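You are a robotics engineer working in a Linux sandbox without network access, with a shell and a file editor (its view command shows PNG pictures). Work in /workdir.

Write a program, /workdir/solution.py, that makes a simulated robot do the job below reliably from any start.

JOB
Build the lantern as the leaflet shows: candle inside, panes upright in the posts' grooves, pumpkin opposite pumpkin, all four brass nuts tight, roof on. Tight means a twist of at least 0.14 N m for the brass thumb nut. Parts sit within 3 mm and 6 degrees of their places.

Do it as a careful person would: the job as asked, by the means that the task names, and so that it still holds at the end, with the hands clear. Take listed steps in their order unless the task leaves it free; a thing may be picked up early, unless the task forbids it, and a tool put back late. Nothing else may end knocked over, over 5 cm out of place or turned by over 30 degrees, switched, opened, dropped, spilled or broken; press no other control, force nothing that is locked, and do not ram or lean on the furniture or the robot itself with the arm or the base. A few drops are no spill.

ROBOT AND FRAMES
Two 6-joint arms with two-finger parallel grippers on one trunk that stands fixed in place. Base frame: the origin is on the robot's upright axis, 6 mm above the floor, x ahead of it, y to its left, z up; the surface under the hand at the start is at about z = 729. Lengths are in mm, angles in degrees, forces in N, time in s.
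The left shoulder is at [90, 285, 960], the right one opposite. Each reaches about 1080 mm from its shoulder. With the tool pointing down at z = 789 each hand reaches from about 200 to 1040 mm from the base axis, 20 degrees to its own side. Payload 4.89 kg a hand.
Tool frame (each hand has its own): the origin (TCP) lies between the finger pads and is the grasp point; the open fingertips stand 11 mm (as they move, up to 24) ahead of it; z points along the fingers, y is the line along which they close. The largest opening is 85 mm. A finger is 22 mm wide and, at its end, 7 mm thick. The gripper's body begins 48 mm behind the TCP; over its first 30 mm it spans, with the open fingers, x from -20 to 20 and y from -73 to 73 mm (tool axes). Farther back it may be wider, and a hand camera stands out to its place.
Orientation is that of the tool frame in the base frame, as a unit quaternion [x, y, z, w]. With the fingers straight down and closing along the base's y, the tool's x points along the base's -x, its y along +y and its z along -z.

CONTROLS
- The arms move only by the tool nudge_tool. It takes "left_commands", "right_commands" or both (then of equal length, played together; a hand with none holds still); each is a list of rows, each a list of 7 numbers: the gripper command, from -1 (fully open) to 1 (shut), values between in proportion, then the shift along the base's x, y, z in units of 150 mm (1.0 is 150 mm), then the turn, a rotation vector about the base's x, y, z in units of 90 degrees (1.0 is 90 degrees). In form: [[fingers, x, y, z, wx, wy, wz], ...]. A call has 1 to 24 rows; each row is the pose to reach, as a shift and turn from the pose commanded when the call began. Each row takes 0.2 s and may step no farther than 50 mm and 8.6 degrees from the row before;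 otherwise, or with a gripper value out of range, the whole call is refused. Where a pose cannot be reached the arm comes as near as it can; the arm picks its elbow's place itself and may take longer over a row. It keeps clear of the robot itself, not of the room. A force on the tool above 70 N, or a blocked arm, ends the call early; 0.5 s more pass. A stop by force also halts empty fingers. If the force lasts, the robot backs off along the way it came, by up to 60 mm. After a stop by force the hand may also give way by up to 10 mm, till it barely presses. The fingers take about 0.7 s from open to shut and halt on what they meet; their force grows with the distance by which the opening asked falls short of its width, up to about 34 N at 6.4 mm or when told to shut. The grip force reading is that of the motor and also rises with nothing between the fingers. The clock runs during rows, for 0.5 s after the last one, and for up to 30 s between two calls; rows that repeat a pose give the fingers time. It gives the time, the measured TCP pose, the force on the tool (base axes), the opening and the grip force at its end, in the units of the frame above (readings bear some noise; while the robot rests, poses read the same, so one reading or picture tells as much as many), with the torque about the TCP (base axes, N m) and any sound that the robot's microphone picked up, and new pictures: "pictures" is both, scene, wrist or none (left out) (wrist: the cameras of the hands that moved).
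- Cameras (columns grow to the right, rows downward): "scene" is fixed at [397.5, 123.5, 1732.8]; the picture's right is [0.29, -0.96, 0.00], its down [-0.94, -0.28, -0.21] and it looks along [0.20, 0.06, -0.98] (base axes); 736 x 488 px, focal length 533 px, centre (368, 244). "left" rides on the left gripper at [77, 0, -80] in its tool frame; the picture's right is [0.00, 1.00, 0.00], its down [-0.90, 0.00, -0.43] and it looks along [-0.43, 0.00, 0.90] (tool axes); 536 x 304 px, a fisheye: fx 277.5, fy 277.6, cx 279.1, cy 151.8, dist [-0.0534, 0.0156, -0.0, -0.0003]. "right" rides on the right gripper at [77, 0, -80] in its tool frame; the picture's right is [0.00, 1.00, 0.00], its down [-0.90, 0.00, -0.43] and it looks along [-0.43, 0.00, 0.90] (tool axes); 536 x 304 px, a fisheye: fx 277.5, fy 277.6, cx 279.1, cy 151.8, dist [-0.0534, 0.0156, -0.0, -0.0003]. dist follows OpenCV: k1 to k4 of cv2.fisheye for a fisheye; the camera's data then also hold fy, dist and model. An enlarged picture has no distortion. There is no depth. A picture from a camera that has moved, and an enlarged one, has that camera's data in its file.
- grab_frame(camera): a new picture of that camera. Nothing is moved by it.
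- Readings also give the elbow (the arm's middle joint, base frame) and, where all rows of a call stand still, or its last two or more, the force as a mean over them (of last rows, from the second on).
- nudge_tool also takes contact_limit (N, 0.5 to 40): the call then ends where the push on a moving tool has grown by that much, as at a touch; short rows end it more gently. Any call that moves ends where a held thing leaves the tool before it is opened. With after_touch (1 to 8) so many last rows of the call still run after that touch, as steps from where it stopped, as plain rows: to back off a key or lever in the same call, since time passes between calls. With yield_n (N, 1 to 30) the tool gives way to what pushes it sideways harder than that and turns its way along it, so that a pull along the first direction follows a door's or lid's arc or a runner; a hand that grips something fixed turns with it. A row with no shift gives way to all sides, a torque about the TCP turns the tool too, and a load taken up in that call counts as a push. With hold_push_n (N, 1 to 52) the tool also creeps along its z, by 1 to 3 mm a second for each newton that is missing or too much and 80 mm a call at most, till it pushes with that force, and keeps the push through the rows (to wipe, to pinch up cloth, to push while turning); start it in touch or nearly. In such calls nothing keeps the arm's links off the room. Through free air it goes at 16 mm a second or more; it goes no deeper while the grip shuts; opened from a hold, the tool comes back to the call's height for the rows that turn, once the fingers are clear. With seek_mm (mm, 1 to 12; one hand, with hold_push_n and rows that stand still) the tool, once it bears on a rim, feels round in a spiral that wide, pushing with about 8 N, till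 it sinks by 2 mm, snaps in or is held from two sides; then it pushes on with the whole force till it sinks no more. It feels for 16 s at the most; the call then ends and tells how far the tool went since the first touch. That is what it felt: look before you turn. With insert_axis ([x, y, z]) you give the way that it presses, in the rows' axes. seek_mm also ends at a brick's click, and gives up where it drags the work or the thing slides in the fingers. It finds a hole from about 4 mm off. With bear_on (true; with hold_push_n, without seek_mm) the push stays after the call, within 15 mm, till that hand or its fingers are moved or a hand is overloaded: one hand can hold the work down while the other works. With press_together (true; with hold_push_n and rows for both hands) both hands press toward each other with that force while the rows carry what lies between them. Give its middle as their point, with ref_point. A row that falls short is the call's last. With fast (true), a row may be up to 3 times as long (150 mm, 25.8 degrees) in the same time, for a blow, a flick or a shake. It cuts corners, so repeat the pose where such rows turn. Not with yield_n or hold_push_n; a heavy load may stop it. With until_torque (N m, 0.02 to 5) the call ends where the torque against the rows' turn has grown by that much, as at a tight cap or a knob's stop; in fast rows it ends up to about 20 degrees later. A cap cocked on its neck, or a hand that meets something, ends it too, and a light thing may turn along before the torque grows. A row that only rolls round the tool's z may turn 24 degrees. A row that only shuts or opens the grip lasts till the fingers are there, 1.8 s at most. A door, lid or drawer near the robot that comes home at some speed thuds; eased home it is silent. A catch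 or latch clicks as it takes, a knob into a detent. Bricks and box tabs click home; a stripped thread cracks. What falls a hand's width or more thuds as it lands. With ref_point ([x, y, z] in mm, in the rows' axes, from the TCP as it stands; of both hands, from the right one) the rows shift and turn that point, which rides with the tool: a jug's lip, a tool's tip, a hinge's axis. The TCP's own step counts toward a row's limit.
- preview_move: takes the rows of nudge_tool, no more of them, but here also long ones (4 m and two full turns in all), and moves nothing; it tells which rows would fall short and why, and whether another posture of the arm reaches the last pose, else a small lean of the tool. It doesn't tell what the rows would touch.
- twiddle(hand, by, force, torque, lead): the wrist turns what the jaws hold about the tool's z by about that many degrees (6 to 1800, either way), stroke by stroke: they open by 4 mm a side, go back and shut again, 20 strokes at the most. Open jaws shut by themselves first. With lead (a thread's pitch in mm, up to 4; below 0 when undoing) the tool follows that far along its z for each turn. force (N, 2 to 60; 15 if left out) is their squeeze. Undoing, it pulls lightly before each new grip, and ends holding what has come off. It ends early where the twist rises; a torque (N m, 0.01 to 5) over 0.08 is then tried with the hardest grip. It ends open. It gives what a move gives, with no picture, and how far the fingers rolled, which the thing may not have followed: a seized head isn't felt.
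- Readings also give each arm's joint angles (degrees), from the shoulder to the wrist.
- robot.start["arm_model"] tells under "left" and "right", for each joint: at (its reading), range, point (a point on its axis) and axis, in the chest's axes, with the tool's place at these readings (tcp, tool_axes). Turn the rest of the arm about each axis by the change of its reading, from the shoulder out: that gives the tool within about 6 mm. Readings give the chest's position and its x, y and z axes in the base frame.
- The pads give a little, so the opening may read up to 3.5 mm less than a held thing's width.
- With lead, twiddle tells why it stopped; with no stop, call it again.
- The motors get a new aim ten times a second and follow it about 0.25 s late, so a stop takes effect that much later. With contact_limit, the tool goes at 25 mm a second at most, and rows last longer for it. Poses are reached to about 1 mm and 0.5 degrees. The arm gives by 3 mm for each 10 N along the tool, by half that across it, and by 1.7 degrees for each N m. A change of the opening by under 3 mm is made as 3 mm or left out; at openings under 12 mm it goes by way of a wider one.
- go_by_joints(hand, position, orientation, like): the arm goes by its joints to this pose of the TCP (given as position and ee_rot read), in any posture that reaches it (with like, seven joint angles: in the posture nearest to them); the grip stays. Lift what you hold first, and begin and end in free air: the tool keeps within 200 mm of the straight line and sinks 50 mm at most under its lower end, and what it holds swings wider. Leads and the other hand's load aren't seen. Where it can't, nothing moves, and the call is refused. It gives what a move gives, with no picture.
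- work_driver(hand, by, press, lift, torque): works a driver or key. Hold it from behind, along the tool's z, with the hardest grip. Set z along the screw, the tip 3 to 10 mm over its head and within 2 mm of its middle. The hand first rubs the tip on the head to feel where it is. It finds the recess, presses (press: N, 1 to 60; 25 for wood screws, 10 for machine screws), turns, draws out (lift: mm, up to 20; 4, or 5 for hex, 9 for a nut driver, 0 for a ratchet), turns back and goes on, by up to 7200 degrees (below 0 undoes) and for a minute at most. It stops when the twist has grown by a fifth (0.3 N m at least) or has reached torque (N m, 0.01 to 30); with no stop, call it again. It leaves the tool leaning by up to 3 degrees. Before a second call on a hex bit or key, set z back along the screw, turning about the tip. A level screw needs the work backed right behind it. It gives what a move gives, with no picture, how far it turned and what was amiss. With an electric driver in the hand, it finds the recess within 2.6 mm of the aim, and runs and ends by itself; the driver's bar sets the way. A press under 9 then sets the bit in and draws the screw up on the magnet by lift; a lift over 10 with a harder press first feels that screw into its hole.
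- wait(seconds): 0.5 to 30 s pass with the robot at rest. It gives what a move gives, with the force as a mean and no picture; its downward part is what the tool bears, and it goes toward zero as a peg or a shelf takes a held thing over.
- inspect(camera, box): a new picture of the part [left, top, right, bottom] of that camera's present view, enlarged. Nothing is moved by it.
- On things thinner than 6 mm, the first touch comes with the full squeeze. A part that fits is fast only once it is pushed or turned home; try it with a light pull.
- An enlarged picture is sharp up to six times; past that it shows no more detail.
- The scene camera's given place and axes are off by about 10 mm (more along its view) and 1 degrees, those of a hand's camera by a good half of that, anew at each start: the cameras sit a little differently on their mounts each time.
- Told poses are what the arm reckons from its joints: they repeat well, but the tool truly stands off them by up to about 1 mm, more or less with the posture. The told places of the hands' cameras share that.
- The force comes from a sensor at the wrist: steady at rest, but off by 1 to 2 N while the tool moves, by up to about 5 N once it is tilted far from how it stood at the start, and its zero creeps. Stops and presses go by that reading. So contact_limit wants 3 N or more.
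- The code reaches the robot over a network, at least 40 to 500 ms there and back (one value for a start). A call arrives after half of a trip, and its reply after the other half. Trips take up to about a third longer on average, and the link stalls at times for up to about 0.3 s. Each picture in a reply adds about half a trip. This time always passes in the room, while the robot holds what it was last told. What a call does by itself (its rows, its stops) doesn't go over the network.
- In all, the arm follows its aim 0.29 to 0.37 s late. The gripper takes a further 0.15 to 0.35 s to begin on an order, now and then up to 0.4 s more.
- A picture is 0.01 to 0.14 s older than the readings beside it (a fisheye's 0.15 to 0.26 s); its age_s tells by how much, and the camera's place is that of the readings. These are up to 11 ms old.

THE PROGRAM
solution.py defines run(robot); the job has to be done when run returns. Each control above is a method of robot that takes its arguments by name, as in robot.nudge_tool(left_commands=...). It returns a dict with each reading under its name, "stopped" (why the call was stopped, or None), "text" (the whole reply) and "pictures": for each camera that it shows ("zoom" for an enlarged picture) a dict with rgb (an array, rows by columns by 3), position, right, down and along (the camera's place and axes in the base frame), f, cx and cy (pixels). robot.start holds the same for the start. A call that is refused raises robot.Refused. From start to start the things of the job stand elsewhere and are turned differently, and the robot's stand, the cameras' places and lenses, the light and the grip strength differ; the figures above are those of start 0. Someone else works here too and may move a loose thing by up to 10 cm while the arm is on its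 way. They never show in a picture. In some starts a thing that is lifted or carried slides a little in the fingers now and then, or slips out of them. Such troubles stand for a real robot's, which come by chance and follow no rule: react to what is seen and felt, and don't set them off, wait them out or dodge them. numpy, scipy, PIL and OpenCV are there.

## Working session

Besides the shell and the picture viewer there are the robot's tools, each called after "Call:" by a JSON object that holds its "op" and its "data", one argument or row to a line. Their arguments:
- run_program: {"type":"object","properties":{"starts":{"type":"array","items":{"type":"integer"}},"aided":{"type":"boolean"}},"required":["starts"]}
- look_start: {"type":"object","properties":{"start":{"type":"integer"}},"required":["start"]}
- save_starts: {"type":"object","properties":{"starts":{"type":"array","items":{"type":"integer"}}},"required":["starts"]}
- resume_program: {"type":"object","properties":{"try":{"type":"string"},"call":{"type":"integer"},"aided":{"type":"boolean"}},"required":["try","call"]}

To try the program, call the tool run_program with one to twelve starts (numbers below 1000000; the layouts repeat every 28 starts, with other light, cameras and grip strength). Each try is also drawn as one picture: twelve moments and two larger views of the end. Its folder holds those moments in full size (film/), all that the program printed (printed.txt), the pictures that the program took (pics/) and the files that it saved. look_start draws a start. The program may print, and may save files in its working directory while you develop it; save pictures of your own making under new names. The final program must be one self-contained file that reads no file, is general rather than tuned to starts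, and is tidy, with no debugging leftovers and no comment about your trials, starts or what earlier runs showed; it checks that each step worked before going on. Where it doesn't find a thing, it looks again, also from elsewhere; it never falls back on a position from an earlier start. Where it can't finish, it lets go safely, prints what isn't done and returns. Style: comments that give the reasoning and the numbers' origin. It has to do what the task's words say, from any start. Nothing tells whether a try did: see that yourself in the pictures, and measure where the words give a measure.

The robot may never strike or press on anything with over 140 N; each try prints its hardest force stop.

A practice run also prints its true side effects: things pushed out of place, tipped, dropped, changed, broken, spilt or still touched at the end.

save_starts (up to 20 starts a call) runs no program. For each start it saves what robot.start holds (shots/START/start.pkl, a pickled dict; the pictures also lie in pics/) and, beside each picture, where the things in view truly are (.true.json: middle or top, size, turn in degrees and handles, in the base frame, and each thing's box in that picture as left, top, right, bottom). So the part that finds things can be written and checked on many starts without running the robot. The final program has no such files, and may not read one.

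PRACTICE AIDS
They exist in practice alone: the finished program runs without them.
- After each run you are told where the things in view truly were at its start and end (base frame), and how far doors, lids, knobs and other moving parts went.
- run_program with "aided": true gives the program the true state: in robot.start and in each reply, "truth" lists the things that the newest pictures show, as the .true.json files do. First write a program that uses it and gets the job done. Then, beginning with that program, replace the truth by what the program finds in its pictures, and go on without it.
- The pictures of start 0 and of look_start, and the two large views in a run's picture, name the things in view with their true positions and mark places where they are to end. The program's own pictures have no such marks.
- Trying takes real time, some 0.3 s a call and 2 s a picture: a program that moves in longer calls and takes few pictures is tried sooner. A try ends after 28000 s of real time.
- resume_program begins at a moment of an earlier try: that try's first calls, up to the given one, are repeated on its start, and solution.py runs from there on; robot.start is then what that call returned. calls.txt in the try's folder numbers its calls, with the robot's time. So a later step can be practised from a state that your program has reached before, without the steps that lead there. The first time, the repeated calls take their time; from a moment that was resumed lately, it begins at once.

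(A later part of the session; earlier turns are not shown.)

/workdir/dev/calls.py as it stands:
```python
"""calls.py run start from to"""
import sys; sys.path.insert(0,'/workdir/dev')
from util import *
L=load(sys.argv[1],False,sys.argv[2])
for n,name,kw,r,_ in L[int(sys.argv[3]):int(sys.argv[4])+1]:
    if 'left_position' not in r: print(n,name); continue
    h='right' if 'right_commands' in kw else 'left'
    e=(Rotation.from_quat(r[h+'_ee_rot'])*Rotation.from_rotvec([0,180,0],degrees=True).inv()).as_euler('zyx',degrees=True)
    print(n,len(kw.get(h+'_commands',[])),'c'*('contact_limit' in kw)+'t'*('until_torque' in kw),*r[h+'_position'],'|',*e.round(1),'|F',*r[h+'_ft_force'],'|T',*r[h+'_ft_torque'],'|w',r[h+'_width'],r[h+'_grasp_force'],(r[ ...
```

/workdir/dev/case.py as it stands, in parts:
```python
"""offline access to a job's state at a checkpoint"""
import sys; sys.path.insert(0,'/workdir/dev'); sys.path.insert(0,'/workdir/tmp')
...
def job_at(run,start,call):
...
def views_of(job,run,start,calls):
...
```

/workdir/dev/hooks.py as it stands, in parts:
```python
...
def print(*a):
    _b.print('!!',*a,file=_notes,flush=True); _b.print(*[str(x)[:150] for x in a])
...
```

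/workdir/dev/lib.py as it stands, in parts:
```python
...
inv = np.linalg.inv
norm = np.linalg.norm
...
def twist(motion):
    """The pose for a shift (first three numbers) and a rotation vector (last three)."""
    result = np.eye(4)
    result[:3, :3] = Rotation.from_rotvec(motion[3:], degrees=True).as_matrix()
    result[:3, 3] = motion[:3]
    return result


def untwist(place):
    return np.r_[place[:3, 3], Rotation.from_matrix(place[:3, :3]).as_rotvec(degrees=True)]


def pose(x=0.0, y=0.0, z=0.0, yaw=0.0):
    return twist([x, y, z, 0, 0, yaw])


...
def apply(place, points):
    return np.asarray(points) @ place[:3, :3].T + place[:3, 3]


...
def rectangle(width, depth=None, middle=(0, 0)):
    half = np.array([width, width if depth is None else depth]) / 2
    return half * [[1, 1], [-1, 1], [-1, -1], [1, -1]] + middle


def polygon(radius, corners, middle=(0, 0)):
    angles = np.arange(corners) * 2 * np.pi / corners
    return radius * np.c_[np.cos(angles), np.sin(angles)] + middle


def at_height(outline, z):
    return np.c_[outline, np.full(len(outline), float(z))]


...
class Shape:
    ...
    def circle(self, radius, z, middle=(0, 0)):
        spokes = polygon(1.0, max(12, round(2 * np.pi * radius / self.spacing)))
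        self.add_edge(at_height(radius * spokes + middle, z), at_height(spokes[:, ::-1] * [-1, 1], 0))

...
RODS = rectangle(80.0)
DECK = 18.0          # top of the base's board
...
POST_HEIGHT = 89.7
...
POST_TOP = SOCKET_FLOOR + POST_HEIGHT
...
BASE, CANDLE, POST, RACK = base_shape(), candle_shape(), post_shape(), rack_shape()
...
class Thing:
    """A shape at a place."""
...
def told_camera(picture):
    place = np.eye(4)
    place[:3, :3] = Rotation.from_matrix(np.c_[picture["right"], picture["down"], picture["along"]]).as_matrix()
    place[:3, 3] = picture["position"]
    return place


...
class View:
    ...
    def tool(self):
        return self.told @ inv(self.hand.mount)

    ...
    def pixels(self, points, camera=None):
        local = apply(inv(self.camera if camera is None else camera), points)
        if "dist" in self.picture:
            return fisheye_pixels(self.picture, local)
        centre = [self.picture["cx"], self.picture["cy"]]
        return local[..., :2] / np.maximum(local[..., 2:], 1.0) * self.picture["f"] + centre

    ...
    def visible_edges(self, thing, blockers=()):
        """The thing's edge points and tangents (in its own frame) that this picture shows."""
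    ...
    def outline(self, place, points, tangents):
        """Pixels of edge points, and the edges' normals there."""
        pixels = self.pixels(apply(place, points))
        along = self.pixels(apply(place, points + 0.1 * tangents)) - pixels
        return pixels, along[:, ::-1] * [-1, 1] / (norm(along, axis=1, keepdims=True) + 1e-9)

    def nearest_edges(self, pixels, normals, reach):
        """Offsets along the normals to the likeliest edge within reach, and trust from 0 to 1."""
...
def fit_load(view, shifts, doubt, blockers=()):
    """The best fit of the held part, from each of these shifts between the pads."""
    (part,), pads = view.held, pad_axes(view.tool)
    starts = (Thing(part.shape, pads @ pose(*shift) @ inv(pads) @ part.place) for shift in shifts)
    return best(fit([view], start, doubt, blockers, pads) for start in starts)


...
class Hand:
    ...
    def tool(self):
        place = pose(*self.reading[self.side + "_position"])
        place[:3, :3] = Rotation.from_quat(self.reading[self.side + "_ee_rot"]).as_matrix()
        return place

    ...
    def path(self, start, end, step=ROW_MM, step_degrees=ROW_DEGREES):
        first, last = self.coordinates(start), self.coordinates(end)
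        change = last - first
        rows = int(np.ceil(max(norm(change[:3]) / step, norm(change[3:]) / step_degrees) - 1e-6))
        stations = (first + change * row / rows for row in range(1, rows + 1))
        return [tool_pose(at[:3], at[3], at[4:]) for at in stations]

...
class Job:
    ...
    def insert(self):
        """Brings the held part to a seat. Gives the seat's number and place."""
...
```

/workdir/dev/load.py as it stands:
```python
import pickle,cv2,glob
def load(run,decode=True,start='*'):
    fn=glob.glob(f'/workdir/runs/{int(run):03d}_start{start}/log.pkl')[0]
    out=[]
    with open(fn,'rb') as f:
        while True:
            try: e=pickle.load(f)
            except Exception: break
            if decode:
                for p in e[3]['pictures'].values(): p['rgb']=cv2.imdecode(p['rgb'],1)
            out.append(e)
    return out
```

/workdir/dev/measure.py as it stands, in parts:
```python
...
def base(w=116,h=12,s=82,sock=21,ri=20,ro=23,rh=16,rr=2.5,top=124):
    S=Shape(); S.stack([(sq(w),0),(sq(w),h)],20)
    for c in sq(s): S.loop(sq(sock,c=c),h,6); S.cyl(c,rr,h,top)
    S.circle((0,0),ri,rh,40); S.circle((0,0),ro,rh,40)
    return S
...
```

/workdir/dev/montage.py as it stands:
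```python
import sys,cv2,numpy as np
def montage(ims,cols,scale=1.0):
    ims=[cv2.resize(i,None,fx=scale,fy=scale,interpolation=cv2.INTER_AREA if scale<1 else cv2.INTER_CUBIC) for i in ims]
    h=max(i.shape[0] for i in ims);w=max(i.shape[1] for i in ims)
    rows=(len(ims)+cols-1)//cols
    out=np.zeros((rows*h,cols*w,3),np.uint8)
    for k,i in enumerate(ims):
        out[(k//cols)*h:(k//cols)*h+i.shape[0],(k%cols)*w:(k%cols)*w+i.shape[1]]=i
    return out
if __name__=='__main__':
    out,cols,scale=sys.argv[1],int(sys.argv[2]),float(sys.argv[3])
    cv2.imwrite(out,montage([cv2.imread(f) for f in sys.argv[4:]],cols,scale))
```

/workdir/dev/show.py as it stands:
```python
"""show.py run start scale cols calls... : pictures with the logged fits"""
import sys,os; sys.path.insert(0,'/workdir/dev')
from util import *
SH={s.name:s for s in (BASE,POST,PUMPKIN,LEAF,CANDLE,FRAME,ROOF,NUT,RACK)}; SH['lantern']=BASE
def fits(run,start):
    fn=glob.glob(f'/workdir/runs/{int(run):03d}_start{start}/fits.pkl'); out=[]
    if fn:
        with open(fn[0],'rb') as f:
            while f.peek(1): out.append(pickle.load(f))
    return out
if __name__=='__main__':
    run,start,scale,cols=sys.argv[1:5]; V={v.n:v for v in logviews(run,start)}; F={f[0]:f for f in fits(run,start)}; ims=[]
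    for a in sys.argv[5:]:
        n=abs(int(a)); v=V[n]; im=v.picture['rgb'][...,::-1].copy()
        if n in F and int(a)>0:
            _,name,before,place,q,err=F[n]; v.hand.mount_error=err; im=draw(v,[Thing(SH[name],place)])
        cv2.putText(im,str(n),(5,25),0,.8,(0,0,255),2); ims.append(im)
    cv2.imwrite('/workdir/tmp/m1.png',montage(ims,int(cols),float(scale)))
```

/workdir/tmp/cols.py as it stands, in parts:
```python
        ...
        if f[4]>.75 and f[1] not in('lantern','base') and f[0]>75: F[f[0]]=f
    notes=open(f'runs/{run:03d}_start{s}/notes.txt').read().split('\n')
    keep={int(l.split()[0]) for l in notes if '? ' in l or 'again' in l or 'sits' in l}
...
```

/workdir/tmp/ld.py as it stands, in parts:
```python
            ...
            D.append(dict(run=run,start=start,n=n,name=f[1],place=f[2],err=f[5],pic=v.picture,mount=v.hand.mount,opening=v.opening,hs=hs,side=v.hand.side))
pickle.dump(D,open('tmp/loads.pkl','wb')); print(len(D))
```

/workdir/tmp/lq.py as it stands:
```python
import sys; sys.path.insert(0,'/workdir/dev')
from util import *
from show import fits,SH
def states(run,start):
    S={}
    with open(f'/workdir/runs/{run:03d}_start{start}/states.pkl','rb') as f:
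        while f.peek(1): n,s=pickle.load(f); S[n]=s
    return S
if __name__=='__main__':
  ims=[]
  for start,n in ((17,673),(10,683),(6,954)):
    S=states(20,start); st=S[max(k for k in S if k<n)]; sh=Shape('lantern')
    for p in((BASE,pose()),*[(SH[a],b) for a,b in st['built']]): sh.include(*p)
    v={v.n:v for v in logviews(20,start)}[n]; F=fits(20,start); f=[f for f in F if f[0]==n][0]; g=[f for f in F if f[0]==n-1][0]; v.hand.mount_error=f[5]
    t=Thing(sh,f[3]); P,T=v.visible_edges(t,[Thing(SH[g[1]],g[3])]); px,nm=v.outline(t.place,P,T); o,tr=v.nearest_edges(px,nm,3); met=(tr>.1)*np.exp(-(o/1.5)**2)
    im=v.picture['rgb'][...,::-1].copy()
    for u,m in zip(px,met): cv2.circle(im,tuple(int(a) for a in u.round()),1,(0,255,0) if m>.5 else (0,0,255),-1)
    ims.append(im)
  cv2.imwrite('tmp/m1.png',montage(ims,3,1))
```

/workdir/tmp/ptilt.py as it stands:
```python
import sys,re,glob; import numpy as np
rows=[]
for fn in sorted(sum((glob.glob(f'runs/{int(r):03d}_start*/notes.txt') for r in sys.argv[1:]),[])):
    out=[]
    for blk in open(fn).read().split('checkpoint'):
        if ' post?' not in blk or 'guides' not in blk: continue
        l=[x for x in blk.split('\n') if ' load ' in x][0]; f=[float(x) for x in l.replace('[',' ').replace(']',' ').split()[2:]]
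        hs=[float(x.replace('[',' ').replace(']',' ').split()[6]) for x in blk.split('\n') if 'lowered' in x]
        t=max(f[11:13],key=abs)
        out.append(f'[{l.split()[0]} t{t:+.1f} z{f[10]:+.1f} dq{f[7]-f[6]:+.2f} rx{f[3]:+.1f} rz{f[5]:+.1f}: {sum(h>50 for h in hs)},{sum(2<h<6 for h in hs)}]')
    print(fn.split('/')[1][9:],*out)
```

```bash
cd /workdir && awk '$1>=290 && $1<=325' runs/024_start57/notes.txt | cut -c1-150 | grep -v slide; python3 dev/calls.py 24 57 290 322 | cut -c1-130
```

```text
294   lowered [-0.70 0.50] [-0.70 0.19] 2.80 [0.02 0.12 -0.24]
294   socket 0.89 [-0.38 -0.47]
298   lowered [0.00 -0.10] [-0.40 -0.36] 2.80 [0.10 0.04 0.00]
298   socket 0.87 [-0.72 -0.60]
302   lowered [-0.10 -0.20] [-0.10 -0.34] 2.80 [0.03 0.13 0.16]
302   socket 0.87 [-0.55 -0.87]
306   lowered [-0.10 -0.20] [-0.05 -0.07] 2.90 [0.03 0.13 -0.23]
306   socket 0.89 [-0.39 -0.78]
310   lowered [-0.10 -0.20] [0.16 -0.40] 2.70 [0.10 0.04 -0.14]
310   socket 0.87 [-0.45 -0.99]
314   lowered [-0.10 -0.20] [-0.22 -0.00] 2.80 [0.03 0.13 0.04]
314   socket 0.88 [-0.46 -1.08]
318   lowered [-0.10 -0.20] [-0.24 -0.43] 2.90 [0.10 0.04 -0.01]
318   socket 0.89 [-0.61 -0.75]
322   lowered [-0.10 -0.20] [-0.05 -0.16] 2.70 [0.03 0.13 0.03]
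322   socket 0.86 [-0.34 -1.09]
290 3  614.8 140.6 935.8 | 94.5 0.3 0.2 |F -1.0 -0.1 0.3 |T -0.01 -0.14 -0.02 |w 20.1 34.6 
291 3  616.0 141.3 935.4 | 94.5 0.3 0.2 |F -0.7 -0.1 -0.1 |T 0.01 -0.11 -0.02 |w 20.1 34.7 
292 3  615.0 140.3 935.9 | 94.5 0.3 0.2 |F -0.2 0.0 -0.4 |T -0.01 -0.03 -0.03 |w 20.1 34.6 
293 24 c 615.4 140.5 840.0 | 94.5 0.3 0.2 |F -0.5 0.1 0.6 |T -0.04 -0.1 -0.01 |w 20.1 34.2 row 20 : the force on the tool changed 
294 inspect
295 1  615.5 140.6 844.1 | 94.5 0.3 0.2 |F -1.1 -0.3 -0.9 |T 0.05 -0.14 -0.02 |w 20.1 34.0 
296 2  615.3 139.8 843.0 | 94.9 0.2 0.2 |F -1.6 1.8 0.3 |T -0.02 -0.14 -0.02 |w 20.1 35.2 
297 10 c 615.2 139.6 840.0 | 94.9 0.2 0.2 |F -1.2 0.3 1.1 |T -0.05 -0.17 -0.02 |w 20.1 35.0 row 6 : the force on the tool changed 
298 inspect
299 1  615.3 139.8 844.0 | 94.9 0.2 0.2 |F -0.6 -0.5 -0.2 |T 0.07 -0.09 0.0 |w 20.1 35.3 
300 2  615.0 139.2 843.2 | 95.5 0.3 0.2 |F -1.9 1.8 0.4 |T 0.01 -0.12 -0.02 |w 20.1 35.1 
301 10 c 614.9 138.9 840.0 | 95.5 0.3 0.2 |F -0.5 -0.3 0.4 |T 0.03 -0.1 -0.02 |w 20.1 34.7 row 6 : the force on the tool changed b
302 inspect
303 1  614.7 138.9 843.9 | 95.5 0.3 0.2 |F 0.0 -0.4 -0.3 |T 0.04 0.0 -0.03 |w 20.1 35.0 
304 2  614.4 138.2 843.2 | 95.5 0.3 0.1 |F -0.9 2.1 0.0 |T -0.06 0.01 -0.02 |w 20.1 35.0 
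305 10 c 614.4 138.3 840.1 | 95.5 0.3 0.2 |F -0.2 -0.4 0.4 |T 0.05 -0.08 -0.02 |w 20.1 35.0 row 6 : the force on the tool changed 
306 inspect
307 1  614.5 138.1 843.9 | 95.5 0.3 0.2 |F -0.2 -0.3 -0.5 |T 0.03 -0.04 -0.01 |w 20.1 34.7 
308 2  614.1 137.6 843.2 | 96.0 0.3 0.1 |F -1.6 1.8 0.7 |T 0.03 -0.06 -0.03 |w 20.1 35.0 
309 10 c 614.1 137.3 839.9 | 96.0 0.2 0.2 |F -0.3 -0.4 0.6 |T 0.06 -0.06 -0.01 |w 20.1 35.0 row 6 : the force on the tool changed 
310 inspect
311 1  614.1 137.3 844.0 | 96.0 0.2 0.2 |F -0.8 0.3 -0.4 |T -0.06 -0.11 -0.01 |w 20.1 34.5 
312 2  613.5 136.5 842.1 | 96.5 0.3 0.1 |F -1.7 2.7 0.5 |T -0.13 -0.1 0.0 |w 20.1 34.8 
313 10 c 613.4 136.6 840.0 | 96.5 0.3 0.2 |F -0.4 -0.1 0.6 |T 0.02 -0.08 0.0 |w 20.1 34.9 row 6 : the force on the tool changed by
314 inspect
315 1  613.5 136.3 844.1 | 96.5 0.3 0.1 |F -0.9 -0.2 -0.2 |T 0.01 -0.13 -0.02 |w 20.1 34.2 
316 2  612.9 135.3 842.5 | 97.0 0.2 0.2 |F -1.5 2.2 0.9 |T -0.01 -0.06 -0.01 |w 20.1 34.8 
317 10 c 612.8 135.2 840.1 | 97.0 0.2 0.2 |F 0.0 -0.1 0.4 |T 0.04 -0.01 -0.01 |w 20.1 34.7 row 6 : the force on the tool changed b
318 inspect
319 1  612.8 135.3 844.2 | 97.1 0.3 0.1 |F -0.5 -0.2 -0.6 |T 0.02 -0.08 -0.02 |w 20.1 34.9 
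320 2  612.3 134.5 843.2 | 97.5 0.3 0.1 |F -1.5 2.3 0.3 |T -0.08 -0.09 -0.02 |w 20.1 34.8 
321 10 c 612.5 134.6 839.9 | 97.5 0.3 0.2 |F 0.1 0.0 0.4 |T 0.0 -0.01 -0.01 |w 20.1 34.3 row 6 : the force on the tool changed by
322 inspect
```

```bash
cd /workdir && python3 tmp/ptilt.py 24 | cut -c1-260; python3 - <<'E'
import sys; sys.path.insert(0,'dev')
from load import load
L=load(24,False,57)
for n in (294,298,302,306,310):
    t=L[n][3]['truth']; t=t['things'] if isinstance(t,dict) else t
    print(n,[(x['name'],x['centre'],x['yaw'],x['tilt'],x.get('foot_top_z'),x.get('size')) for x in t if 'base' in x['name'] or 'post' in x['name']][:4])
E
```

```text
56 [108 t+0.6 z-0.8 dq+0.08 rx-0.0 rz+0.1: 0,13] [201 t-0.6 z-1.6 dq+0.23 rx-0.1 rz-0.4: 0,0] [223 t-0.7 z-1.4 dq+0.15 rx+0.1 rz-0.1: 0,1] [254 t-0.7 z-0.8 dq+0.01 rx+0.2 rz-0.3: 3,4]
57 [113 t-0.7 z-0.7 dq+0.09 rx+0.1 rz-0.2: 6,10] [232 t+0.1 z+0.7 dq-0.03 rx-0.1 rz-0.2: 3,0] [276 t+0.1 z+0.7 dq+0.00 rx+0.3 rz-0.7: 9,19] [437 t+0.5 z+0.1 dq+0.10 rx-0.2 rz+0.1: 3,0]
58 [107 t-0.8 z-1.5 dq+0.03 rx-0.1 rz+0.3: 0,0] [129 t+0.3 z-0.4 dq+0.10 rx-0.3 rz+0.9: 0,2] [161 t-0.4 z+0.1 dq+0.06 rx-0.0 rz+0.1: 0,0] [185 t-0.4 z-0.2 dq+0.08 rx-0.3 rz+0.1: 0,1]
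59 [152 t-1.0 z-0.9 dq+0.04 rx+0.1 rz-0.6: 4,31] [389 t-0.8 z-0.8 dq+0.00 rx-0.2 rz-1.0: 0,0] [413 t+0.1 z+0.5 dq+0.03 rx+0.2 rz-0.3: 0,1] [444 t+0.3 z+0.5 dq+0.10 rx+0.1 rz+0.2: 0,0] [465 t-0.0 z-0.0 dq-0.01 rx-0.3 rz+0.1: 2,1]
60 [111 t-0.1 z-0.8 dq+0.21 rx+0.0 rz+0.3: 1,9] [190 t-0.3 z-0.3 dq+0.08 rx+0.3 rz+0.3: 0,4] [238 t+0.7 z-0.6 dq+0.21 rx-0.4 rz+0.4: 3,0] [281 t-0.6 z-0.7 dq+0.09 rx-0.3 rz+0.7: 0,1]
61 [111 t+0.6 z+0.7 dq+0.09 rx-0.2 rz+0.3: 14,0] [220 t-0.5 z+0.3 dq+0.18 rx+0.1 rz-0.1: 4,12] [336 t-0.4 z-0.3 dq+0.02 rx-0.0 rz+0.4: 0,0] [363 t-0.1 z-0.7 dq+0.15 rx+0.1 rz+0.4: 0,0]
62 [106 t+0.2 z+0.7 dq+0.10 rx-0.0 rz-0.1: 0,4] [153 t-0.2 z+0.5 dq-0.02 rx+0.2 rz-0.4: 0,1] [180 t+0.0 z+0.1 dq-0.03 rx+0.3 rz-0.4: 0,1] [212 t+0.1 z+0.4 dq+0.03 rx-0.1 rz+0.1: 0,0]
63 [111 t-0.7 z-0.6 dq+0.14 rx+0.0 rz-0.1: 3,0] [151 t-0.8 z-0.6 dq+0.06 rx-0.1 rz-0.2: 2,1] [186 t+0.4 z-0.2 dq+0.08 rx-0.1 rz-0.5: 3,0] [228 t+0.5 z-0.4 dq+0.15 rx-0.3 rz+0.2: 2,0]
64 [130 t+0.1 z+0.3 dq-0.03 rx-0.3 rz+0.5: 1,0] [154 t-0.1 z+0.2 dq+0.05 rx+0.0 rz-0.2: 0,0] [178 t-0.3 z+0.3 dq+0.01 rx+0.3 rz-0.3: 1,1] [210 t-0.5 z-0.2 dq+0.11 rx-0.1 rz+0.0: 2,6]
65 [110 t-0.8 z-1.2 dq+0.00 rx-0.1 rz+0.1: 0,0] [133 t+0.1 z+0.5 dq-0.01 rx-0.2 rz+0.2: 0,0] [154 t+0.2 z+0.2 dq+0.02 rx-0.4 rz+0.1: 0,0] [176 t-0.5 z-1.0 dq+0.10 rx+0.1 rz+0.2: 0,1]
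66 [141 t-0.5 z-0.4 dq+0.14 rx-0.1 rz-0.6: 2,3] [187 t+0.4 z-0.2 dq+0.04 rx+0.3 rz-0.3: 0,0] [209 t-0.7 z-0.3 dq+0.17 rx-0.0 rz-0.0: 4,0] [290 t-0.1 z+0.6 dq+0.04 rx+0.2 rz-0.0: 0,9]
67 [110 t-1.2 z-0.6 dq+0.04 rx+0.0 rz-0.0: 3,10] [203 t-0.6 z-0.9 dq+0.11 rx-0.1 rz-0.6: 0,0] [227 t+0.5 z+0.3 dq+0.09 rx+0.1 rz+0.5: 0,2] [260 t-0.2 z-0.2 dq+0.03 rx-0.3 rz+0.1: 0,0]
294 [('lantern base', [659.0, 105.0, 802.0], -84.0, 0, [740.0, 865.0], [116.0, 116.0, 124.0]), ('grooved post', [487.0, 408.0, 785.0], -109.0, 0, [740.0, 830.0], [20.0, 20.0, 90.0]), ('grooved post', [624.0, 61.0, 800.0], 6.0, 0, [755.0, 845.0], [20.0, 20.0, 90.0]), ('grooved post', [703.0, 69.0, 800.0], 95.0, 0, [755.0, 845.0], [20.0, 20.0, 90.0])]
298 [('lantern base', [659.0, 104.0, 802.0], -84.0, 0, [740.0, 865.0], [116.0, 116.0, 124.0]), ('grooved post', [487.0, 408.0, 785.0], -109.0, 0, [740.0, 830.0], [20.0, 20.0, 90.0]), ('grooved post', [624.0, 60.0, 800.0], 6.0, 0, [755.0, 845.0], [20.0, 20.0, 90.0]), ('grooved post', [703.0, 69.0, 800.0], 96.0, 0, [755.0, 845.0], [20.0, 20.0, 90.0])]
302 [('lantern base', [659.0, 104.0, 802.0], -84.0, 0, [740.0, 865.0], [116.0, 116.0, 124.0]), ('grooved post', [487.0, 408.0, 785.0], -109.0, 0, [740.0, 830.0], [20.0, 20.0, 90.0]), ('grooved post', [624.0, 59.0, 800.0], 6.0, 0, [755.0, 845.0], [20.0, 20.0, 90.0]), ('grooved post', [703.0, 68.0, 800.0], 96.0, 0, [755.0, 845.0], [20.0, 20.0, 90.0])]
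306 [('lantern base', [659.0, 103.0, 802.0], -83.0, 0, [740.0, 865.0], [116.0, 116.0, 124.0]), ('grooved post', [487.0, 408.0, 785.0], -109.0, 0, [740.0, 830.0], [20.0, 20.0, 90.0]), ('grooved post', [624.0, 59.0, 800.0], 7.0, 0, [755.0, 845.0], [20.0, 20.0, 90.0]), ('grooved post', [703.0, 68.0, 800.0], 97.0, 0, [755.0, 845.0], [20.0, 20.0, 90.0])]
310 [('lantern base', [658.0, 103.0, 802.0], -83.0, 0, [740.0, 865.0], [116.0, 116.0, 124.0]), ('grooved post', [487.0, 408.0, 785.0], -109.0, 0, [740.0, 830.0], [20.0, 20.0, 90.0]), ('grooved post', [624.0, 58.0, 800.0], 7.0, 0, [755.0, 845.0], [20.0, 20.0, 90.0]), ('grooved post', [703.0, 68.0, 800.0], 97.0, 0, [755.0, 845.0], [20.0, 20.0, 90.0])]
```

```bash
cd /workdir && python3 dev/show.py 24 57 1 2 -310 -314 >/dev/null; python3 - <<'E'
import sys; sys.path.insert(0,'dev')
from load import load
L=load(24,False,57)
import numpy as np
for n in (307,308,309):
    print(n,(np.array(L[n][2]['left_commands'])[:4,1:]*[150,150,150,90,90,90]).round(2).tolist())
print(L[309][3]['text'][:900])
E
```

```text
307 [[0.0, 0.0, 4.0, 0.0, 0.0, -0.0]]
308 [[-0.39, -0.78, -1.5, 0.0, 0.0, 0.4], [-0.39, -0.78, -1.5, 0.0, 0.0, 0.4]]
309 [[0.0, 0.0, -1.0, -0.0, -0.0, -0.0], [0.0, 0.0, -2.0, -0.0, -0.0, -0.0], [0.0, 0.0, -3.0, -0.0, -0.0, -0.0], [0.0, 0.0, -4.0, -0.0, -0.0, -0.0]]
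clock: 549.5
left_position: [614.1, 137.3, 839.9]
left_ee_rot: [0.743, -0.669, -0.002, 0.0]
left_ft_force: [-0.3, -0.4, 0.6]
left_ft_torque: [0.06, -0.06, -0.01]
left_width: 20.1
left_grasp_force: 35.0
left_joint angles: [14.6, 29.0, 0.0, 100.5, 129.2, 90.1, 110.6]
left_elbow: [258.0, 361.1, 1332.0]
right_position: [359.7, -600.0, 1099.9]
right_ee_rot: [0.0, 1.0, 0.001, 0.0]
right_ft_force: [-0.3, 0.5, -1.0]
right_ft_torque: [-0.02, 0.0, 0.02]
right_width: 85.1
right_grasp_force: 0.1
right_joint angles: [-53.6, -23.4, 0.0, 114.6, 91.2, 89.9, -53.6]
right_elbow: [-34.8, -280.0, 1350.2]
left joints allow a turn about the tool's z of: [280.0, -60.0]
chest position: [0.1, 0.2, 960.1]
chest axes: [[1.0, 0.0, 0.0], [0.0, 1.0, 0.0], [0.0, 0.0, 1.0]]
stopped in row 6 (left hand): the force on the tool changed by as much as was asked; the commanded pose now lies on the row's line, as far along as
```

View /workdir/tmp/m1.png

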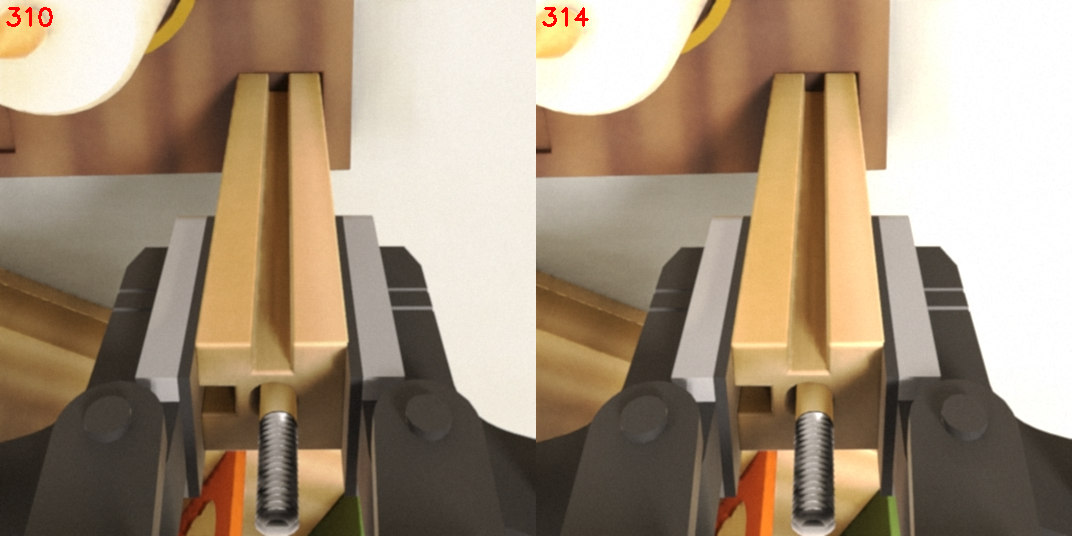

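```bash
cd /workdir && cat > tmp/rim2.py <<'E'
import sys; sys.path.insert(0,'dev')
from case import *
from show import fits
ims=[]
for run,s,n in ((24,57,310),(24,57,322),(24,61,244),(24,67,125)):
    job=job_at(run,s,n); F=fits(run,s); n=min(f[0] for f in F if f[0]>=n and f[1]=='base')
    v,=views_of(job,run,s,[n]); base=Thing(BASE,[f for f in F if f[0]==n][0][3])
    rod=min(RODS,key=lambda r:norm(apply(base.place,[*r,0])[:2]-v.tool[:2,3]))
    row=[]
    for z,h in ((DECK,60),(POST_TOP+3,45)):
        c=v.pixels(apply(base.place,[*rod,z])).round().astype(int); c[1]-=25*(z==DECK); k=270/h
        im=cv2.warpAffine(v.picture['rgb'][...,::-1],np.array([[k,0,270-k*c[0]],[0,k,135-k*c[1]]]),(540,270),flags=cv2.INTER_CUBIC)
        P=at_height(np.vstack([np.linspace(a,b,12) for a,b in zip(rectangle(21.7,middle=rod),np.roll(rectangle(21.7,middle=rod),1,0))]),z) if z==DECK else at_height(polygon(3.2,24,rod),z)
        for u in (v.pixels(apply(base.place,P))-c)*k+[270,135]: cv2.circle(im,tuple(u.round().astype(int).tolist()),2,(255,0,0),-1)
        ims.append(im)
cv2.imwrite('tmp/m1.png',np.vstack([np.hstack(ims[i:i+2]) for i in range(0,8,2)]))
E
python3 tmp/rim2.py
```

```text
(no output)
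```

View /workdir/tmp/m1.png

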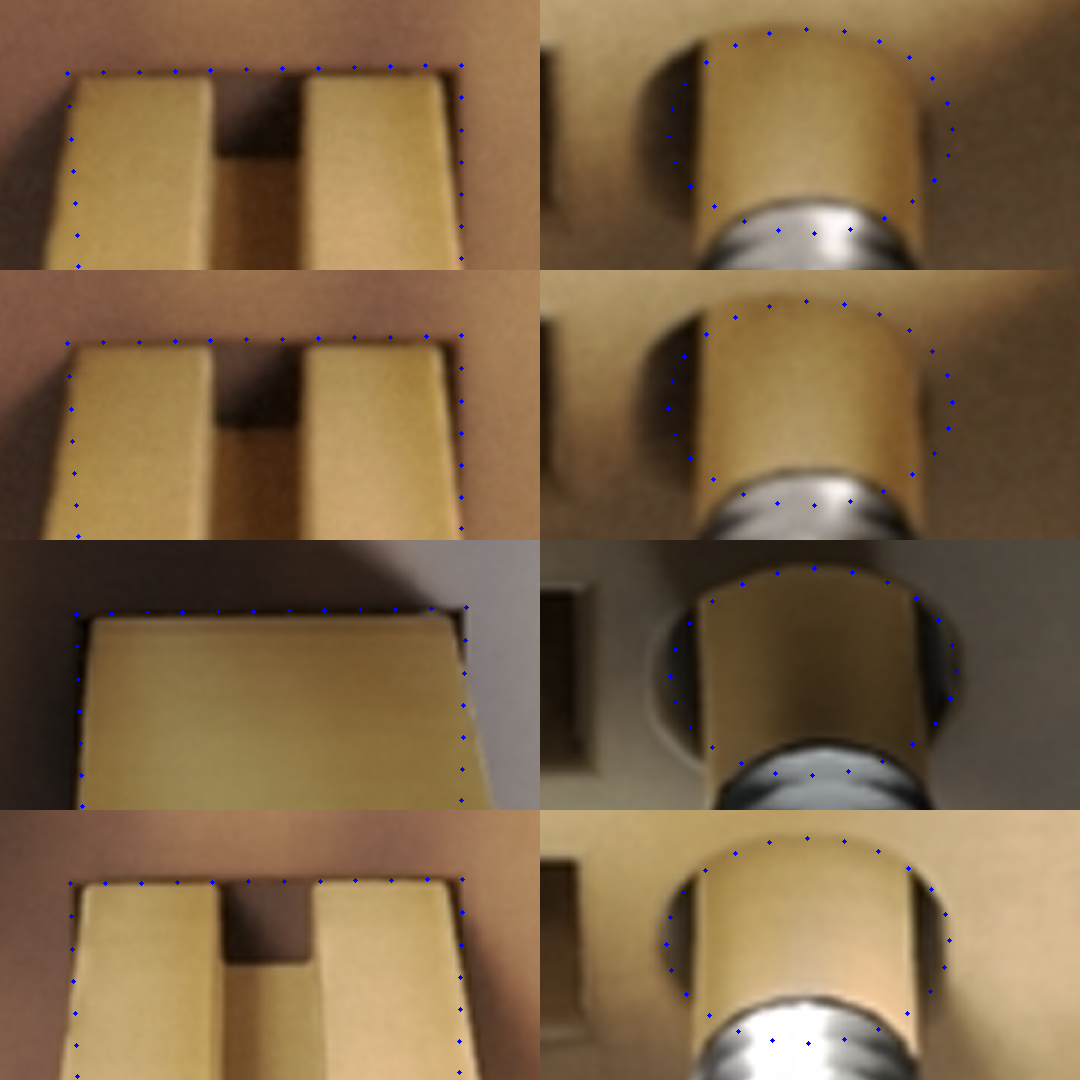

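```bash
cd /workdir && cat > tmp/rim3.py <<'E'
import sys; sys.path.insert(0,'dev')
from case import *
from show import fits
import copy
num=lambda l:[float(x) for x in l.replace('[',' ').replace(']',' ').split()[2:]]
def end(z):
    s=copy.copy(POST); m=abs(POST.points[:,2]-z)<.01; s.points,s.tangents=POST.points[m],POST.tangents[m]; return s
FOOT,TOP=end(0),end(POST_HEIGHT)
def xoff(v,shape,place):
    r=[]
    for dx in np.arange(-2.5,2.6,.1):
        t=Thing(shape,v.tool@pose(dx)@inv(v.tool)@place); P,T=v.visible_edges(t); px,nm=v.outline(t.place,P,T); k=abs(nm[:,1])>.8
        o,tr=v.nearest_edges(px[k],nm[k],3); r.append(((tr*np.exp(-(o/1.5)**2)).mean(),dx))
    return max(r)
CASES=[]
for s in range(56,68):
    out=[]; F=fits(24,s); job=job_at(24,s,200); blks=[]
    for blk in open(f'runs/024_start{s}/notes.txt').read().split('checkpoint'):
        if ' post?' not in blk or 'guides' not in blk: continue
        ls=blk.split('\n'); l=[x for x in ls if ' load ' in x][0]; so=[int(x.split()[0]) for x in ls if 'socket' in x]
        blks.append((int(l.split()[0]),num(l),so,[num(x)[4] for x in ls if 'lowered' in x]))
    V={v.n:v for v in views_of(job,24,s,[b[0] for b in blks]+[b[2][0] for b in blks if b[2]])}
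    for n,f,so,hs in blks:
        v=V[n]; knocked=[x for x in F if x[0]==n][0][3]; place=knocked@inv(twist(np.array(f[8:14]))); grip=inv(v.tool)@place
        a,b=xoff(v,FOOT,place),xoff(v,TOP,place); t=f'[x{f[0]:+.1f} z{f[2]:+.1f} foot{a[1]:+.1f} top{b[1]:+.1f}'
        if so: w=V[so[0]]; a,b=xoff(w,FOOT,w.tool@grip),xoff(w,TOP,w.tool@grip); t+=f' > {a[1]:+.1f} {b[1]:+.1f}'
        out.append(t+f' n{sum(h>50 for h in hs)},{len(so)} h{hs[-1]:+.1f}]')
    print(s,*out)
E
python3 tmp/rim3.py
```

```text
56 [x-0.5 z-0.0 foot+0.4 top-0.1 > +0.4 -0.1 n0,13 h+0.1] [x-0.0 z+1.9 foot-0.3 top+0.1 n0,0 h+0.6] [x-0.0 z+0.7 foot+0.0 top+0.0 > -0.1 -0.4 n0,1 h+0.2] [x-0.3 z-0.0 foot+0.3 top+0.0 > +0.0 -0.2 n3,4 h-0.4]
57 [x-0.1 z-0.0 foot+0.3 top+0.0 > +0.3 +0.0 n6,10 h+0.4] [x-0.5 z-0.0 foot+0.2 top-0.1 n3,0 h-0.0] [x-0.1 z-0.0 foot+0.3 top+0.0 > +0.2 +0.1 n9,19 h-0.3] [x-0.5 z+0.0 foot+0.7 top+0.0 n3,0 h-0.2]
58 [x+0.5 z+0.0 foot-0.1 top+0.0 n0,0 h-0.0] [x+0.0 z-0.6 foot+0.2 top+0.0 > +1.4 -0.1 n0,2 h+0.3] [x-0.9 z+0.0 foot+0.6 top-0.1 n0,0 h-0.5] [x-0.4 z+0.0 foot+0.5 top-0.1 > +0.5 -0.1 n0,1 h-0.3]
59 [x+0.1 z-0.0 foot+0.4 top+0.0 > +0.1 +0.1 n4,31 h-0.2] [x-0.4 z-0.0 foot+0.3 top+0.0 n0,0 h-0.4] [x+0.3 z-0.0 foot+0.2 top+0.0 > +0.2 +0.0 n0,1 h-0.2] [x+0.6 z-0.0 foot+0.5 top+0.0 n0,0 h-0.2] [x-0.0 z-0.7 foot+0.0 top+0.0 > +0.0 +0.0 n2,1 h+0.3]
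60 [x-0.0 z+1.7 foot-0.8 top+0.0 > -0.8 -0.1 n1,9 h-0.2] [x-0.3 z-0.0 foot+0.2 top-0.1 > +0.2 -0.3 n0,4 h-0.2] [x-0.6 z-0.0 foot+0.4 top+0.0 n3,0 h-0.1] [x-0.0 z-0.0 foot+0.2 top-0.2 > +0.2 -0.3 n0,1 h-0.1]
61 [x-1.4 z-0.0 foot+1.3 top+0.0 n14,0 h-1.0] [x-0.4 z+0.0 foot+0.9 top+0.0 > +0.9 -0.1 n4,12 h-0.4] [x-0.6 z+0.0 foot+0.3 top-0.1 n0,0 h-0.2] [x+0.1 z+0.0 foot-0.3 top+0.1 n0,0 h+0.3]
62 [x+0.2 z-0.0 foot+0.5 top+0.0 > +0.4 +0.0 n0,4 h-0.5] [x+0.3 z-0.0 foot+0.0 top+0.0 > +0.6 +0.0 n0,1 h-0.4] [x+0.2 z-0.0 foot+0.0 top+0.0 > +0.7 +0.0 n0,1 h-0.1] [x+0.3 z-0.0 foot+0.0 top+0.0 n0,0 h-0.3]
63 [x-0.6 z+0.0 foot+0.6 top-0.1 n3,0 h-0.1] [x-0.2 z-0.0 foot+0.5 top-0.1 > +1.2 -0.4 n2,1 h-0.4] [x-0.4 z-0.0 foot+0.5 top-0.1 n3,0 h-0.0] [x-0.7 z+0.0 foot+0.5 top-0.1 n2,0 h-0.2]
64 [x-0.2 z-0.0 foot+0.2 top-0.1 n1,0 h+0.0] [x+0.0 z-0.0 foot+0.2 top+0.0 n0,0 h-0.0] [x-0.1 z-0.0 foot+0.1 top+0.0 > +0.1 +0.0 n1,1 h+0.4] [x-0.3 z+0.0 foot+0.5 top-0.1 > +0.6 -0.3 n2,6 h-0.0]
65 [x+0.1 z-0.0 foot+0.0 top+0.0 n0,0 h-0.2] [x-0.2 z-0.0 foot+0.2 top+0.0 n0,0 h-0.3] [x+0.1 z+0.0 foot+0.0 top+0.0 n0,0 h-0.2] [x-0.3 z+0.0 foot+0.1 top-0.1 > +0.0 -0.2 n0,1 h-0.0]
66 [x-0.5 z-0.0 foot+0.3 top-0.1 > +0.3 -0.3 n2,3 h+0.1] [x-0.6 z-0.0 foot+0.3 top+0.0 n0,0 h-0.1] [x-0.6 z-0.0 foot+0.6 top-0.1 n4,0 h-0.2] [x-0.1 z-0.0 foot+0.4 top-0.1 > +0.3 +0.0 n0,9 h-0.2]
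67 [x-0.0 z+0.0 foot+1.1 top+0.0 > +0.9 +0.1 n3,10 h-0.6] [x-0.1 z+0.0 foot+0.1 top+0.0 n0,0 h+0.1] [x-0.1 z+0.0 foot-0.3 top+0.2 > -0.3 +0.3 n0,2 h+0.2] [x+0.2 z-0.0 foot+0.2 top-0.1 n0,0 h-0.3]
```

```bash
cd /workdir && cat > tmp/rim4.py <<'E'
exec(open('tmp/rim3.py').read().split('CASES')[0])
for s,n0 in ((57,276),(61,220),(67,110),(59,152),(56,108),(66,290),(60,111)):
    F=fits(24,s); job=job_at(24,s,200)
    blk=[b for b in open(f'runs/024_start{s}/notes.txt').read().split('checkpoint') if f'\n{n0}   load' in b][0]
    ls=blk.split('\n'); f=num([x for x in ls if ' load ' in x][0]); ls=blk.split('guides')[1].split('\n')
    so=[(int(x.split()[0]),num(ls[i-1]),num(x)) for i,x in enumerate(ls) if 'socket' in x]
    V={v.n:v for v in views_of(job,24,s,[n0]+[x[0] for x in so])}
    knocked=[x for x in F if x[0]==n0][0][3]; grip=inv(V[n0].tool)@knocked@inv(twist(np.array(f[8:14]))); out=[]
    for n,lo,sk in so[:7]:
        v=V[n]; base=[x for x in F if x[0]==n][0][3]; rod=min(apply(base,at_height(RODS,DECK)),key=lambda r:norm(r-v.tool[:3,3])); P=v.tool@grip; R=v.tool[:3,:3].T
        m=R@(P[:3,3]-rod); bel=R[:2,:2]@(np.array(lo[2:4])-sk[1:3]); tp=R[:2,:2]@(apply(P,[0,0,90])-rod)[:2]
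        out.append(f'({bel[0]:+.1f} view{m[0]:+.1f} z{-m[2]:+.1f} top{tp[0]:+.1f} ft{xoff(v,FOOT,P)[1]:+.1f} d{(R[:2,:2]@sk[1:3])[0]:+.1f})')
    print(s,*out)
E
python3 tmp/rim4.py
```

```text
57 (-0.7 view-0.2 z-0.6 top-0.4 ft+0.2 d+0.4) (-0.2 view-0.1 z-0.4 top-0.2 ft+0.2 d+0.5) (-0.5 view-0.1 z-0.4 top-0.2 ft+0.2 d+0.8) (-0.7 view-0.1 z-0.3 top-0.2 ft+0.2 d+0.7) (-0.5 view-0.2 z-0.7 top-0.3 ft+0.2 d+0.9) (-1.0 view-0.1 z-0.5 top-0.2 ft+0.2 d+1.0) (-0.3 view-0.2 z-0.6 top-0.3 ft+0.2 d+0.7)
61 (-1.2 view-0.9 z-0.7 top-0.8 ft+0.9 d+0.3) (-0.7 view-0.6 z-0.5 top-0.4 ft+0.9 d+0.3) (-0.7 view-0.6 z-0.6 top-0.4 ft+0.9 d+0.8) (-0.9 view-1.0 z-0.5 top-0.8 ft+0.9 d+0.9) (-0.7 view-0.6 z-0.4 top-0.4 ft+0.9 d+0.7) (-1.0 view-0.7 z-0.8 top-0.6 ft+0.9 d+1.0) (-0.8 view-0.6 z-0.5 top-0.4 ft+0.9 d+0.7)
67 (-0.9 view-1.1 z-0.8 top-1.3 ft+0.9 d+0.3) (-0.7 view-0.7 z-0.9 top-1.0 ft+0.7 d+0.6) (-0.2 view-0.3 z-0.8 top-0.6 ft+0.7 d+0.2) (-0.2 view-0.2 z-0.5 top-0.4 ft+0.7 d+0.3) (-0.1 view-0.1 z-0.6 top-0.4 ft+0.6 d+0.9) (-0.2 view-0.1 z-0.6 top-0.4 ft+0.6 d+0.7) (+0.0 view-0.1 z-0.7 top-0.4 ft+0.6 d+0.5)
59 (-0.3 view+0.1 z-0.4 top+0.1 ft+0.1 d+1.6) (-0.8 view-0.8 z-0.6 top-0.7 ft+0.2 d+0.6) (-0.1 view-0.1 z-0.4 top+0.0 ft+0.1 d-0.2) (-0.0 view-0.0 z-0.5 top+0.0 ft+0.1 d+0.3) (-0.1 view+0.1 z-0.5 top+0.1 ft+0.9 d+0.4) (-0.0 view+0.1 z-0.5 top+0.1 ft+0.2 d-0.1) (+0.2 view+0.2 z-0.4 top+0.3 ft+0.2 d+0.4)
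56 (-0.2 view+0.1 z-0.2 top-0.2 ft+0.4 d+0.1) (+0.2 view+0.0 z-0.4 top-0.3 ft+0.4 d+0.2) (+0.0 view-0.0 z-0.4 top-0.3 ft+0.4 d-0.1) (-0.1 view-0.1 z-0.4 top-0.4 ft+0.4 d+0.0) (-0.4 view-0.1 z-0.4 top-0.4 ft+0.4 d+0.0) (-0.2 view-0.1 z-0.3 top-0.4 ft+0.3 d+1.2) (+0.2 view+0.1 z-0.3 top-0.2 ft+0.3 d+0.5)
66 (-0.5 view-0.2 z-0.4 top+0.2 ft+0.3 d+0.2) (-0.0 view+0.0 z-0.7 top-0.2 ft+0.3 d+0.1) (-0.9 view-0.9 z-0.6 top-1.1 ft+0.4 d+0.9) (+0.1 view-0.0 z-0.7 top-0.3 ft+0.4 d+0.2) (-0.9 view-0.8 z-0.5 top-0.9 ft+1.7 d+0.8) (-0.3 view+0.1 z-0.5 top-0.0 ft+0.4 d+0.1) (-0.2 view+0.1 z-0.5 top-0.1 ft+0.4 d+0.4)
60 (-0.4 view-0.3 z-0.6 top-0.2 ft-0.8 d-0.9) (-0.2 view-0.3 z-0.4 top-0.2 ft-0.7 d+0.6) (-0.3 view-0.3 z-0.5 top-0.4 ft-0.7 d+0.7) (-0.3 view-0.2 z-0.7 top-0.2 ft-0.7 d+0.6) (-0.4 view-0.4 z-0.7 top-0.4 ft-0.7 d+0.9) (-0.4 view-0.2 z-0.8 top-0.2 ft-0.6 d+0.2) (-0.5 view-0.5 z-0.7 top-0.5 ft-0.6 d+1.0)
```

```bash
cd /workdir && cat > tmp/rim5.py <<'E'
import sys; sys.path.insert(0,'dev')
from util import *
for s in (57,61,59):
    L=load(24,False,s); G={}
    def tool(r):
        p=pose(*r['left_position']); p[:3,:3]=Rotation.from_quat(r['left_ee_rot']).as_matrix(); return p
    M=[]
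    for a,b in zip(L,L[1:]):
        if b[1]=='inspect' and b[2]['camera']=='left' and 'left_commands' in a[2]:
            M.append((b[0],'stop' if a[3]['stopped'] else 'slow' if 'contact_limit' in a[2] else 'free',tool(a[3]),told_camera(b[3]['pictures']['zoom'])))
    m0=inv(M[0][2])@M[0][3]; m=m0@twist(np.median([untwist(inv(t@m0)@c) for _,_,t,c in M],0))
    for kind in ('free','slow','stop'):
        D=np.array([untwist(inv(t)@c@inv(m)) for n,k,t,c in M if k==kind]); print(s,kind,len(D),D.mean(0),D.std(0))
    if s==57:
        for n,k,t,c in M:
            if 290<n<325: print(n,untwist(inv(t)@c@inv(m)))
E
python3 tmp/rim5.py
```

```text
57 free 64 [-0.1   0.04 -0.08 -0.02 -0.06  0.  ] [0.26 0.18 0.18 0.06 0.09 0.05]
57 slow 16 [-0.06 -0.06  0.02  0.04 -0.02 -0.  ] [0.13 0.13 0.17 0.08 0.07 0.03]
57 stop 61 [ 0.1   0.03  0.02 -0.    0.04 -0.01] [0.16 0.18 0.15 0.06 0.05 0.04]
294 [ 0.08 -0.34  0.11  0.05  0.1  -0.06]
298 [-0.09 -0.16 -0.11 -0.04  0.   -0.08]
302 [-0.    0.06 -0.07  0.01  0.11 -0.01]
306 [ 0.23 -0.08 -0.16  0.03  0.12  0.01]
310 [ 0.05  0.09  0.12 -0.05  0.02 -0.01]
314 [ 0.57 -0.12 -0.07  0.05  0.12 -0.02]
318 [-0.14 -0.17  0.13 -0.05  0.03 -0.06]
322 [ 0.24 -0.06  0.23  0.01  0.12  0.03]
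61 free 115 [-0.04 -0.02 -0.02 -0.   -0.01  0.01] [0.17 0.19 0.21 0.05 0.05 0.04]
61 slow 28 [-0.01  0.02 -0.06  0.01 -0.    0.01] [0.17 0.17 0.17 0.04 0.05 0.05]
61 stop 31 [ 0.03  0.08  0.05  0.02  0.01 -0.01] [0.15 0.14 0.15 0.03 0.03 0.04]
59 free 66 [-0.03 -0.   -0.03  0.   -0.01  0.01] [0.19 0.17 0.18 0.07 0.08 0.05]
59 slow 17 [-0.19 -0.   -0.23  0.   -0.11 -0.02] [0.18 0.19 0.25 0.11 0.07 0.04]
59 stop 40 [0.02 0.   0.02 0.01 0.   0.01] [0.19 0.18 0.2  0.05 0.07 0.04]
```

```bash
cd /workdir && cat > tmp/loads.py <<'E'
import sys,os; sys.path.insert(0,'dev')
from case import *
from show import fits
num=lambda l:[float(x) for x in l.replace('[',' ').replace(']',' ').split()[2:]]
def cases(runs=((24,range(56,68)),(23,(37,40,52)))):
  for run,starts in runs:
    for s in starts:
        F=fits(run,s); job=job_at(run,s,200); C=[]
        for blk in open(f'runs/{run:03d}_start{s}/notes.txt').read().split('checkpoint'):
            if 'guides' not in blk or 'sits' not in blk: continue
            ls=blk.split('\n'); lo=[x for x in ls if ' load ' in x]; n=int(lo[0].split()[0]); f=num(lo[0])
            z=sum(num(x)[2] for x in lo)+sum(num(x)[1] for x in ls if ' slide ' in x and num(x)[0]>.5 and abs(num(x)[1])>.9)
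            low=[num(x) for x in ls if 'lowered' in x]; first=[num(x) for x in blk.split('guides')[1].split('\n') if 'lowered' in x]
            if low: C.append((n,f,z+low[-1][4],first))
        V={v.n:v for v in views_of(job,run,s,[c[0] for c in C])}
        for n,f,z,low in C:
            v=V[n]; fit_=[x for x in F if x[0]==n][0]; place=fit_[3]@inv(twist(np.array(f[8:14])))
            v.load=SH[fit_[1]]; v.grip=inv(twist(np.array(f[:6])))@inv(v.tool)@place
            yield s,v,f,z,low,place
if __name__=='__main__':
    import collections; R=collections.defaultdict(list)
    for s,v,f,z,low,old in cases():
        row=[s,v.n,z,f[0],f[2],f[6],len(low)]
        for dx,dz in ((.5,.3),(.5,.7),(1.5,1.5)):
            q,p=fit_load(v,[(a,0) for a in range(-2,3)],(dx,dz,.3,.3,1,.02)); d=untwist(inv(v.tool)@p@inv(v.grip)); row+=[d[0],d[2],q]
        R[v.load.name].append(row)
    pickle.dump(dict(R),open('tmp/loads.pkl','wb'))
    for k,A in R.items():
        A=np.array(A); A=A[abs(A[:,2])<2.5]; print(k,len(A),'ztrue',A[:,2].mean().round(2),A[:,2].std().round(2))
        for c in (3,7,10,13): e=A[:,c+1]-A[:,2]; print('    x',A[:,c].mean().round(2),A[:,c].std().round(2),'zerr',e.mean().round(2),e.std().round(2),'q',A[:,c+2].mean().round(2),A[:,c+2].min().round(2))
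E
time python3 tmp/loads.py
```

```text
candle 14 ztrue -0.41 0.24
    x -0.19 0.22 zerr 0.37 0.26 q 0.81 0.71
    x -0.07 0.25 zerr 0.26 0.28 q 0.78 0.71
    x -0.06 0.29 zerr 0.24 0.3 q 0.78 0.73
    x -0.1 0.24 zerr 0.28 0.26 q 0.78 0.72
post 59 ztrue -0.14 0.36
    x -0.17 0.36 zerr 0.14 0.26 q 0.75 0.59
    x -0.05 0.6 zerr 0.04 0.39 q 0.72 0.53
    x -0.21 0.77 zerr 0.16 0.49 q 0.73 0.62
    x -0.06 0.61 zerr 0.02 0.46 q 0.73 0.55
pumpkin pane 27 ztrue -0.31 0.23
    x -0.22 0.27 zerr 0.23 0.37 q 0.84 0.71
    x -0.3 0.31 zerr 0.34 0.31 q 0.8 0.68
    x -0.29 0.38 zerr 0.37 0.72 q 0.81 0.69
    x -0.27 0.39 zerr 0.33 0.85 q 0.82 0.69
leaf pane 25 ztrue -0.48 0.46
    x -0.2 0.34 zerr 0.44 0.66 q 0.82 0.72
    x -0.23 0.36 zerr 0.54 0.45 q 0.78 0.68
    x -0.3 0.34 zerr 0.63 0.55 q 0.8 0.71
    x -0.26 0.4 zerr 0.47 0.67 q 0.81 0.72
frame 13 ztrue 0.66 0.24
    x 0.08 0.22 zerr -0.65 0.23 q 0.96 0.91
    x 0.05 0.2 zerr -0.58 0.19 q 0.91 0.86
    x 0.04 0.2 zerr -0.53 0.18 q 0.91 0.86
    x 0.04 0.19 zerr -0.53 0.19 q 0.91 0.86
nut 45 ztrue 0.16 0.62
    x -0.02 0.24 zerr -0.3 0.28 q 0.91 0.83
    x 0.01 0.37 zerr -0.33 0.48 q 0.86 0.6
    x 0.06 0.26 zerr -0.4 0.35 q 0.87 0.78
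    x 0.07 0.25 zerr -0.42 0.32 q 0.87 0.78
roof 9 ztrue 0.47 0.34
    x -0.01 0.18 zerr -0.48 0.33 q 0.82 0.69
    x 0.07 0.15 zerr -0.61 0.25 q 0.78 0.65
    x 0.08 0.18 zerr -0.64 0.27 q 0.78 0.66
    x 0.14 0.2 zerr -0.73 0.31 q 0.78 0.67
real	0m12.599s
user	0m12.131s
sys	0m0.756s
```

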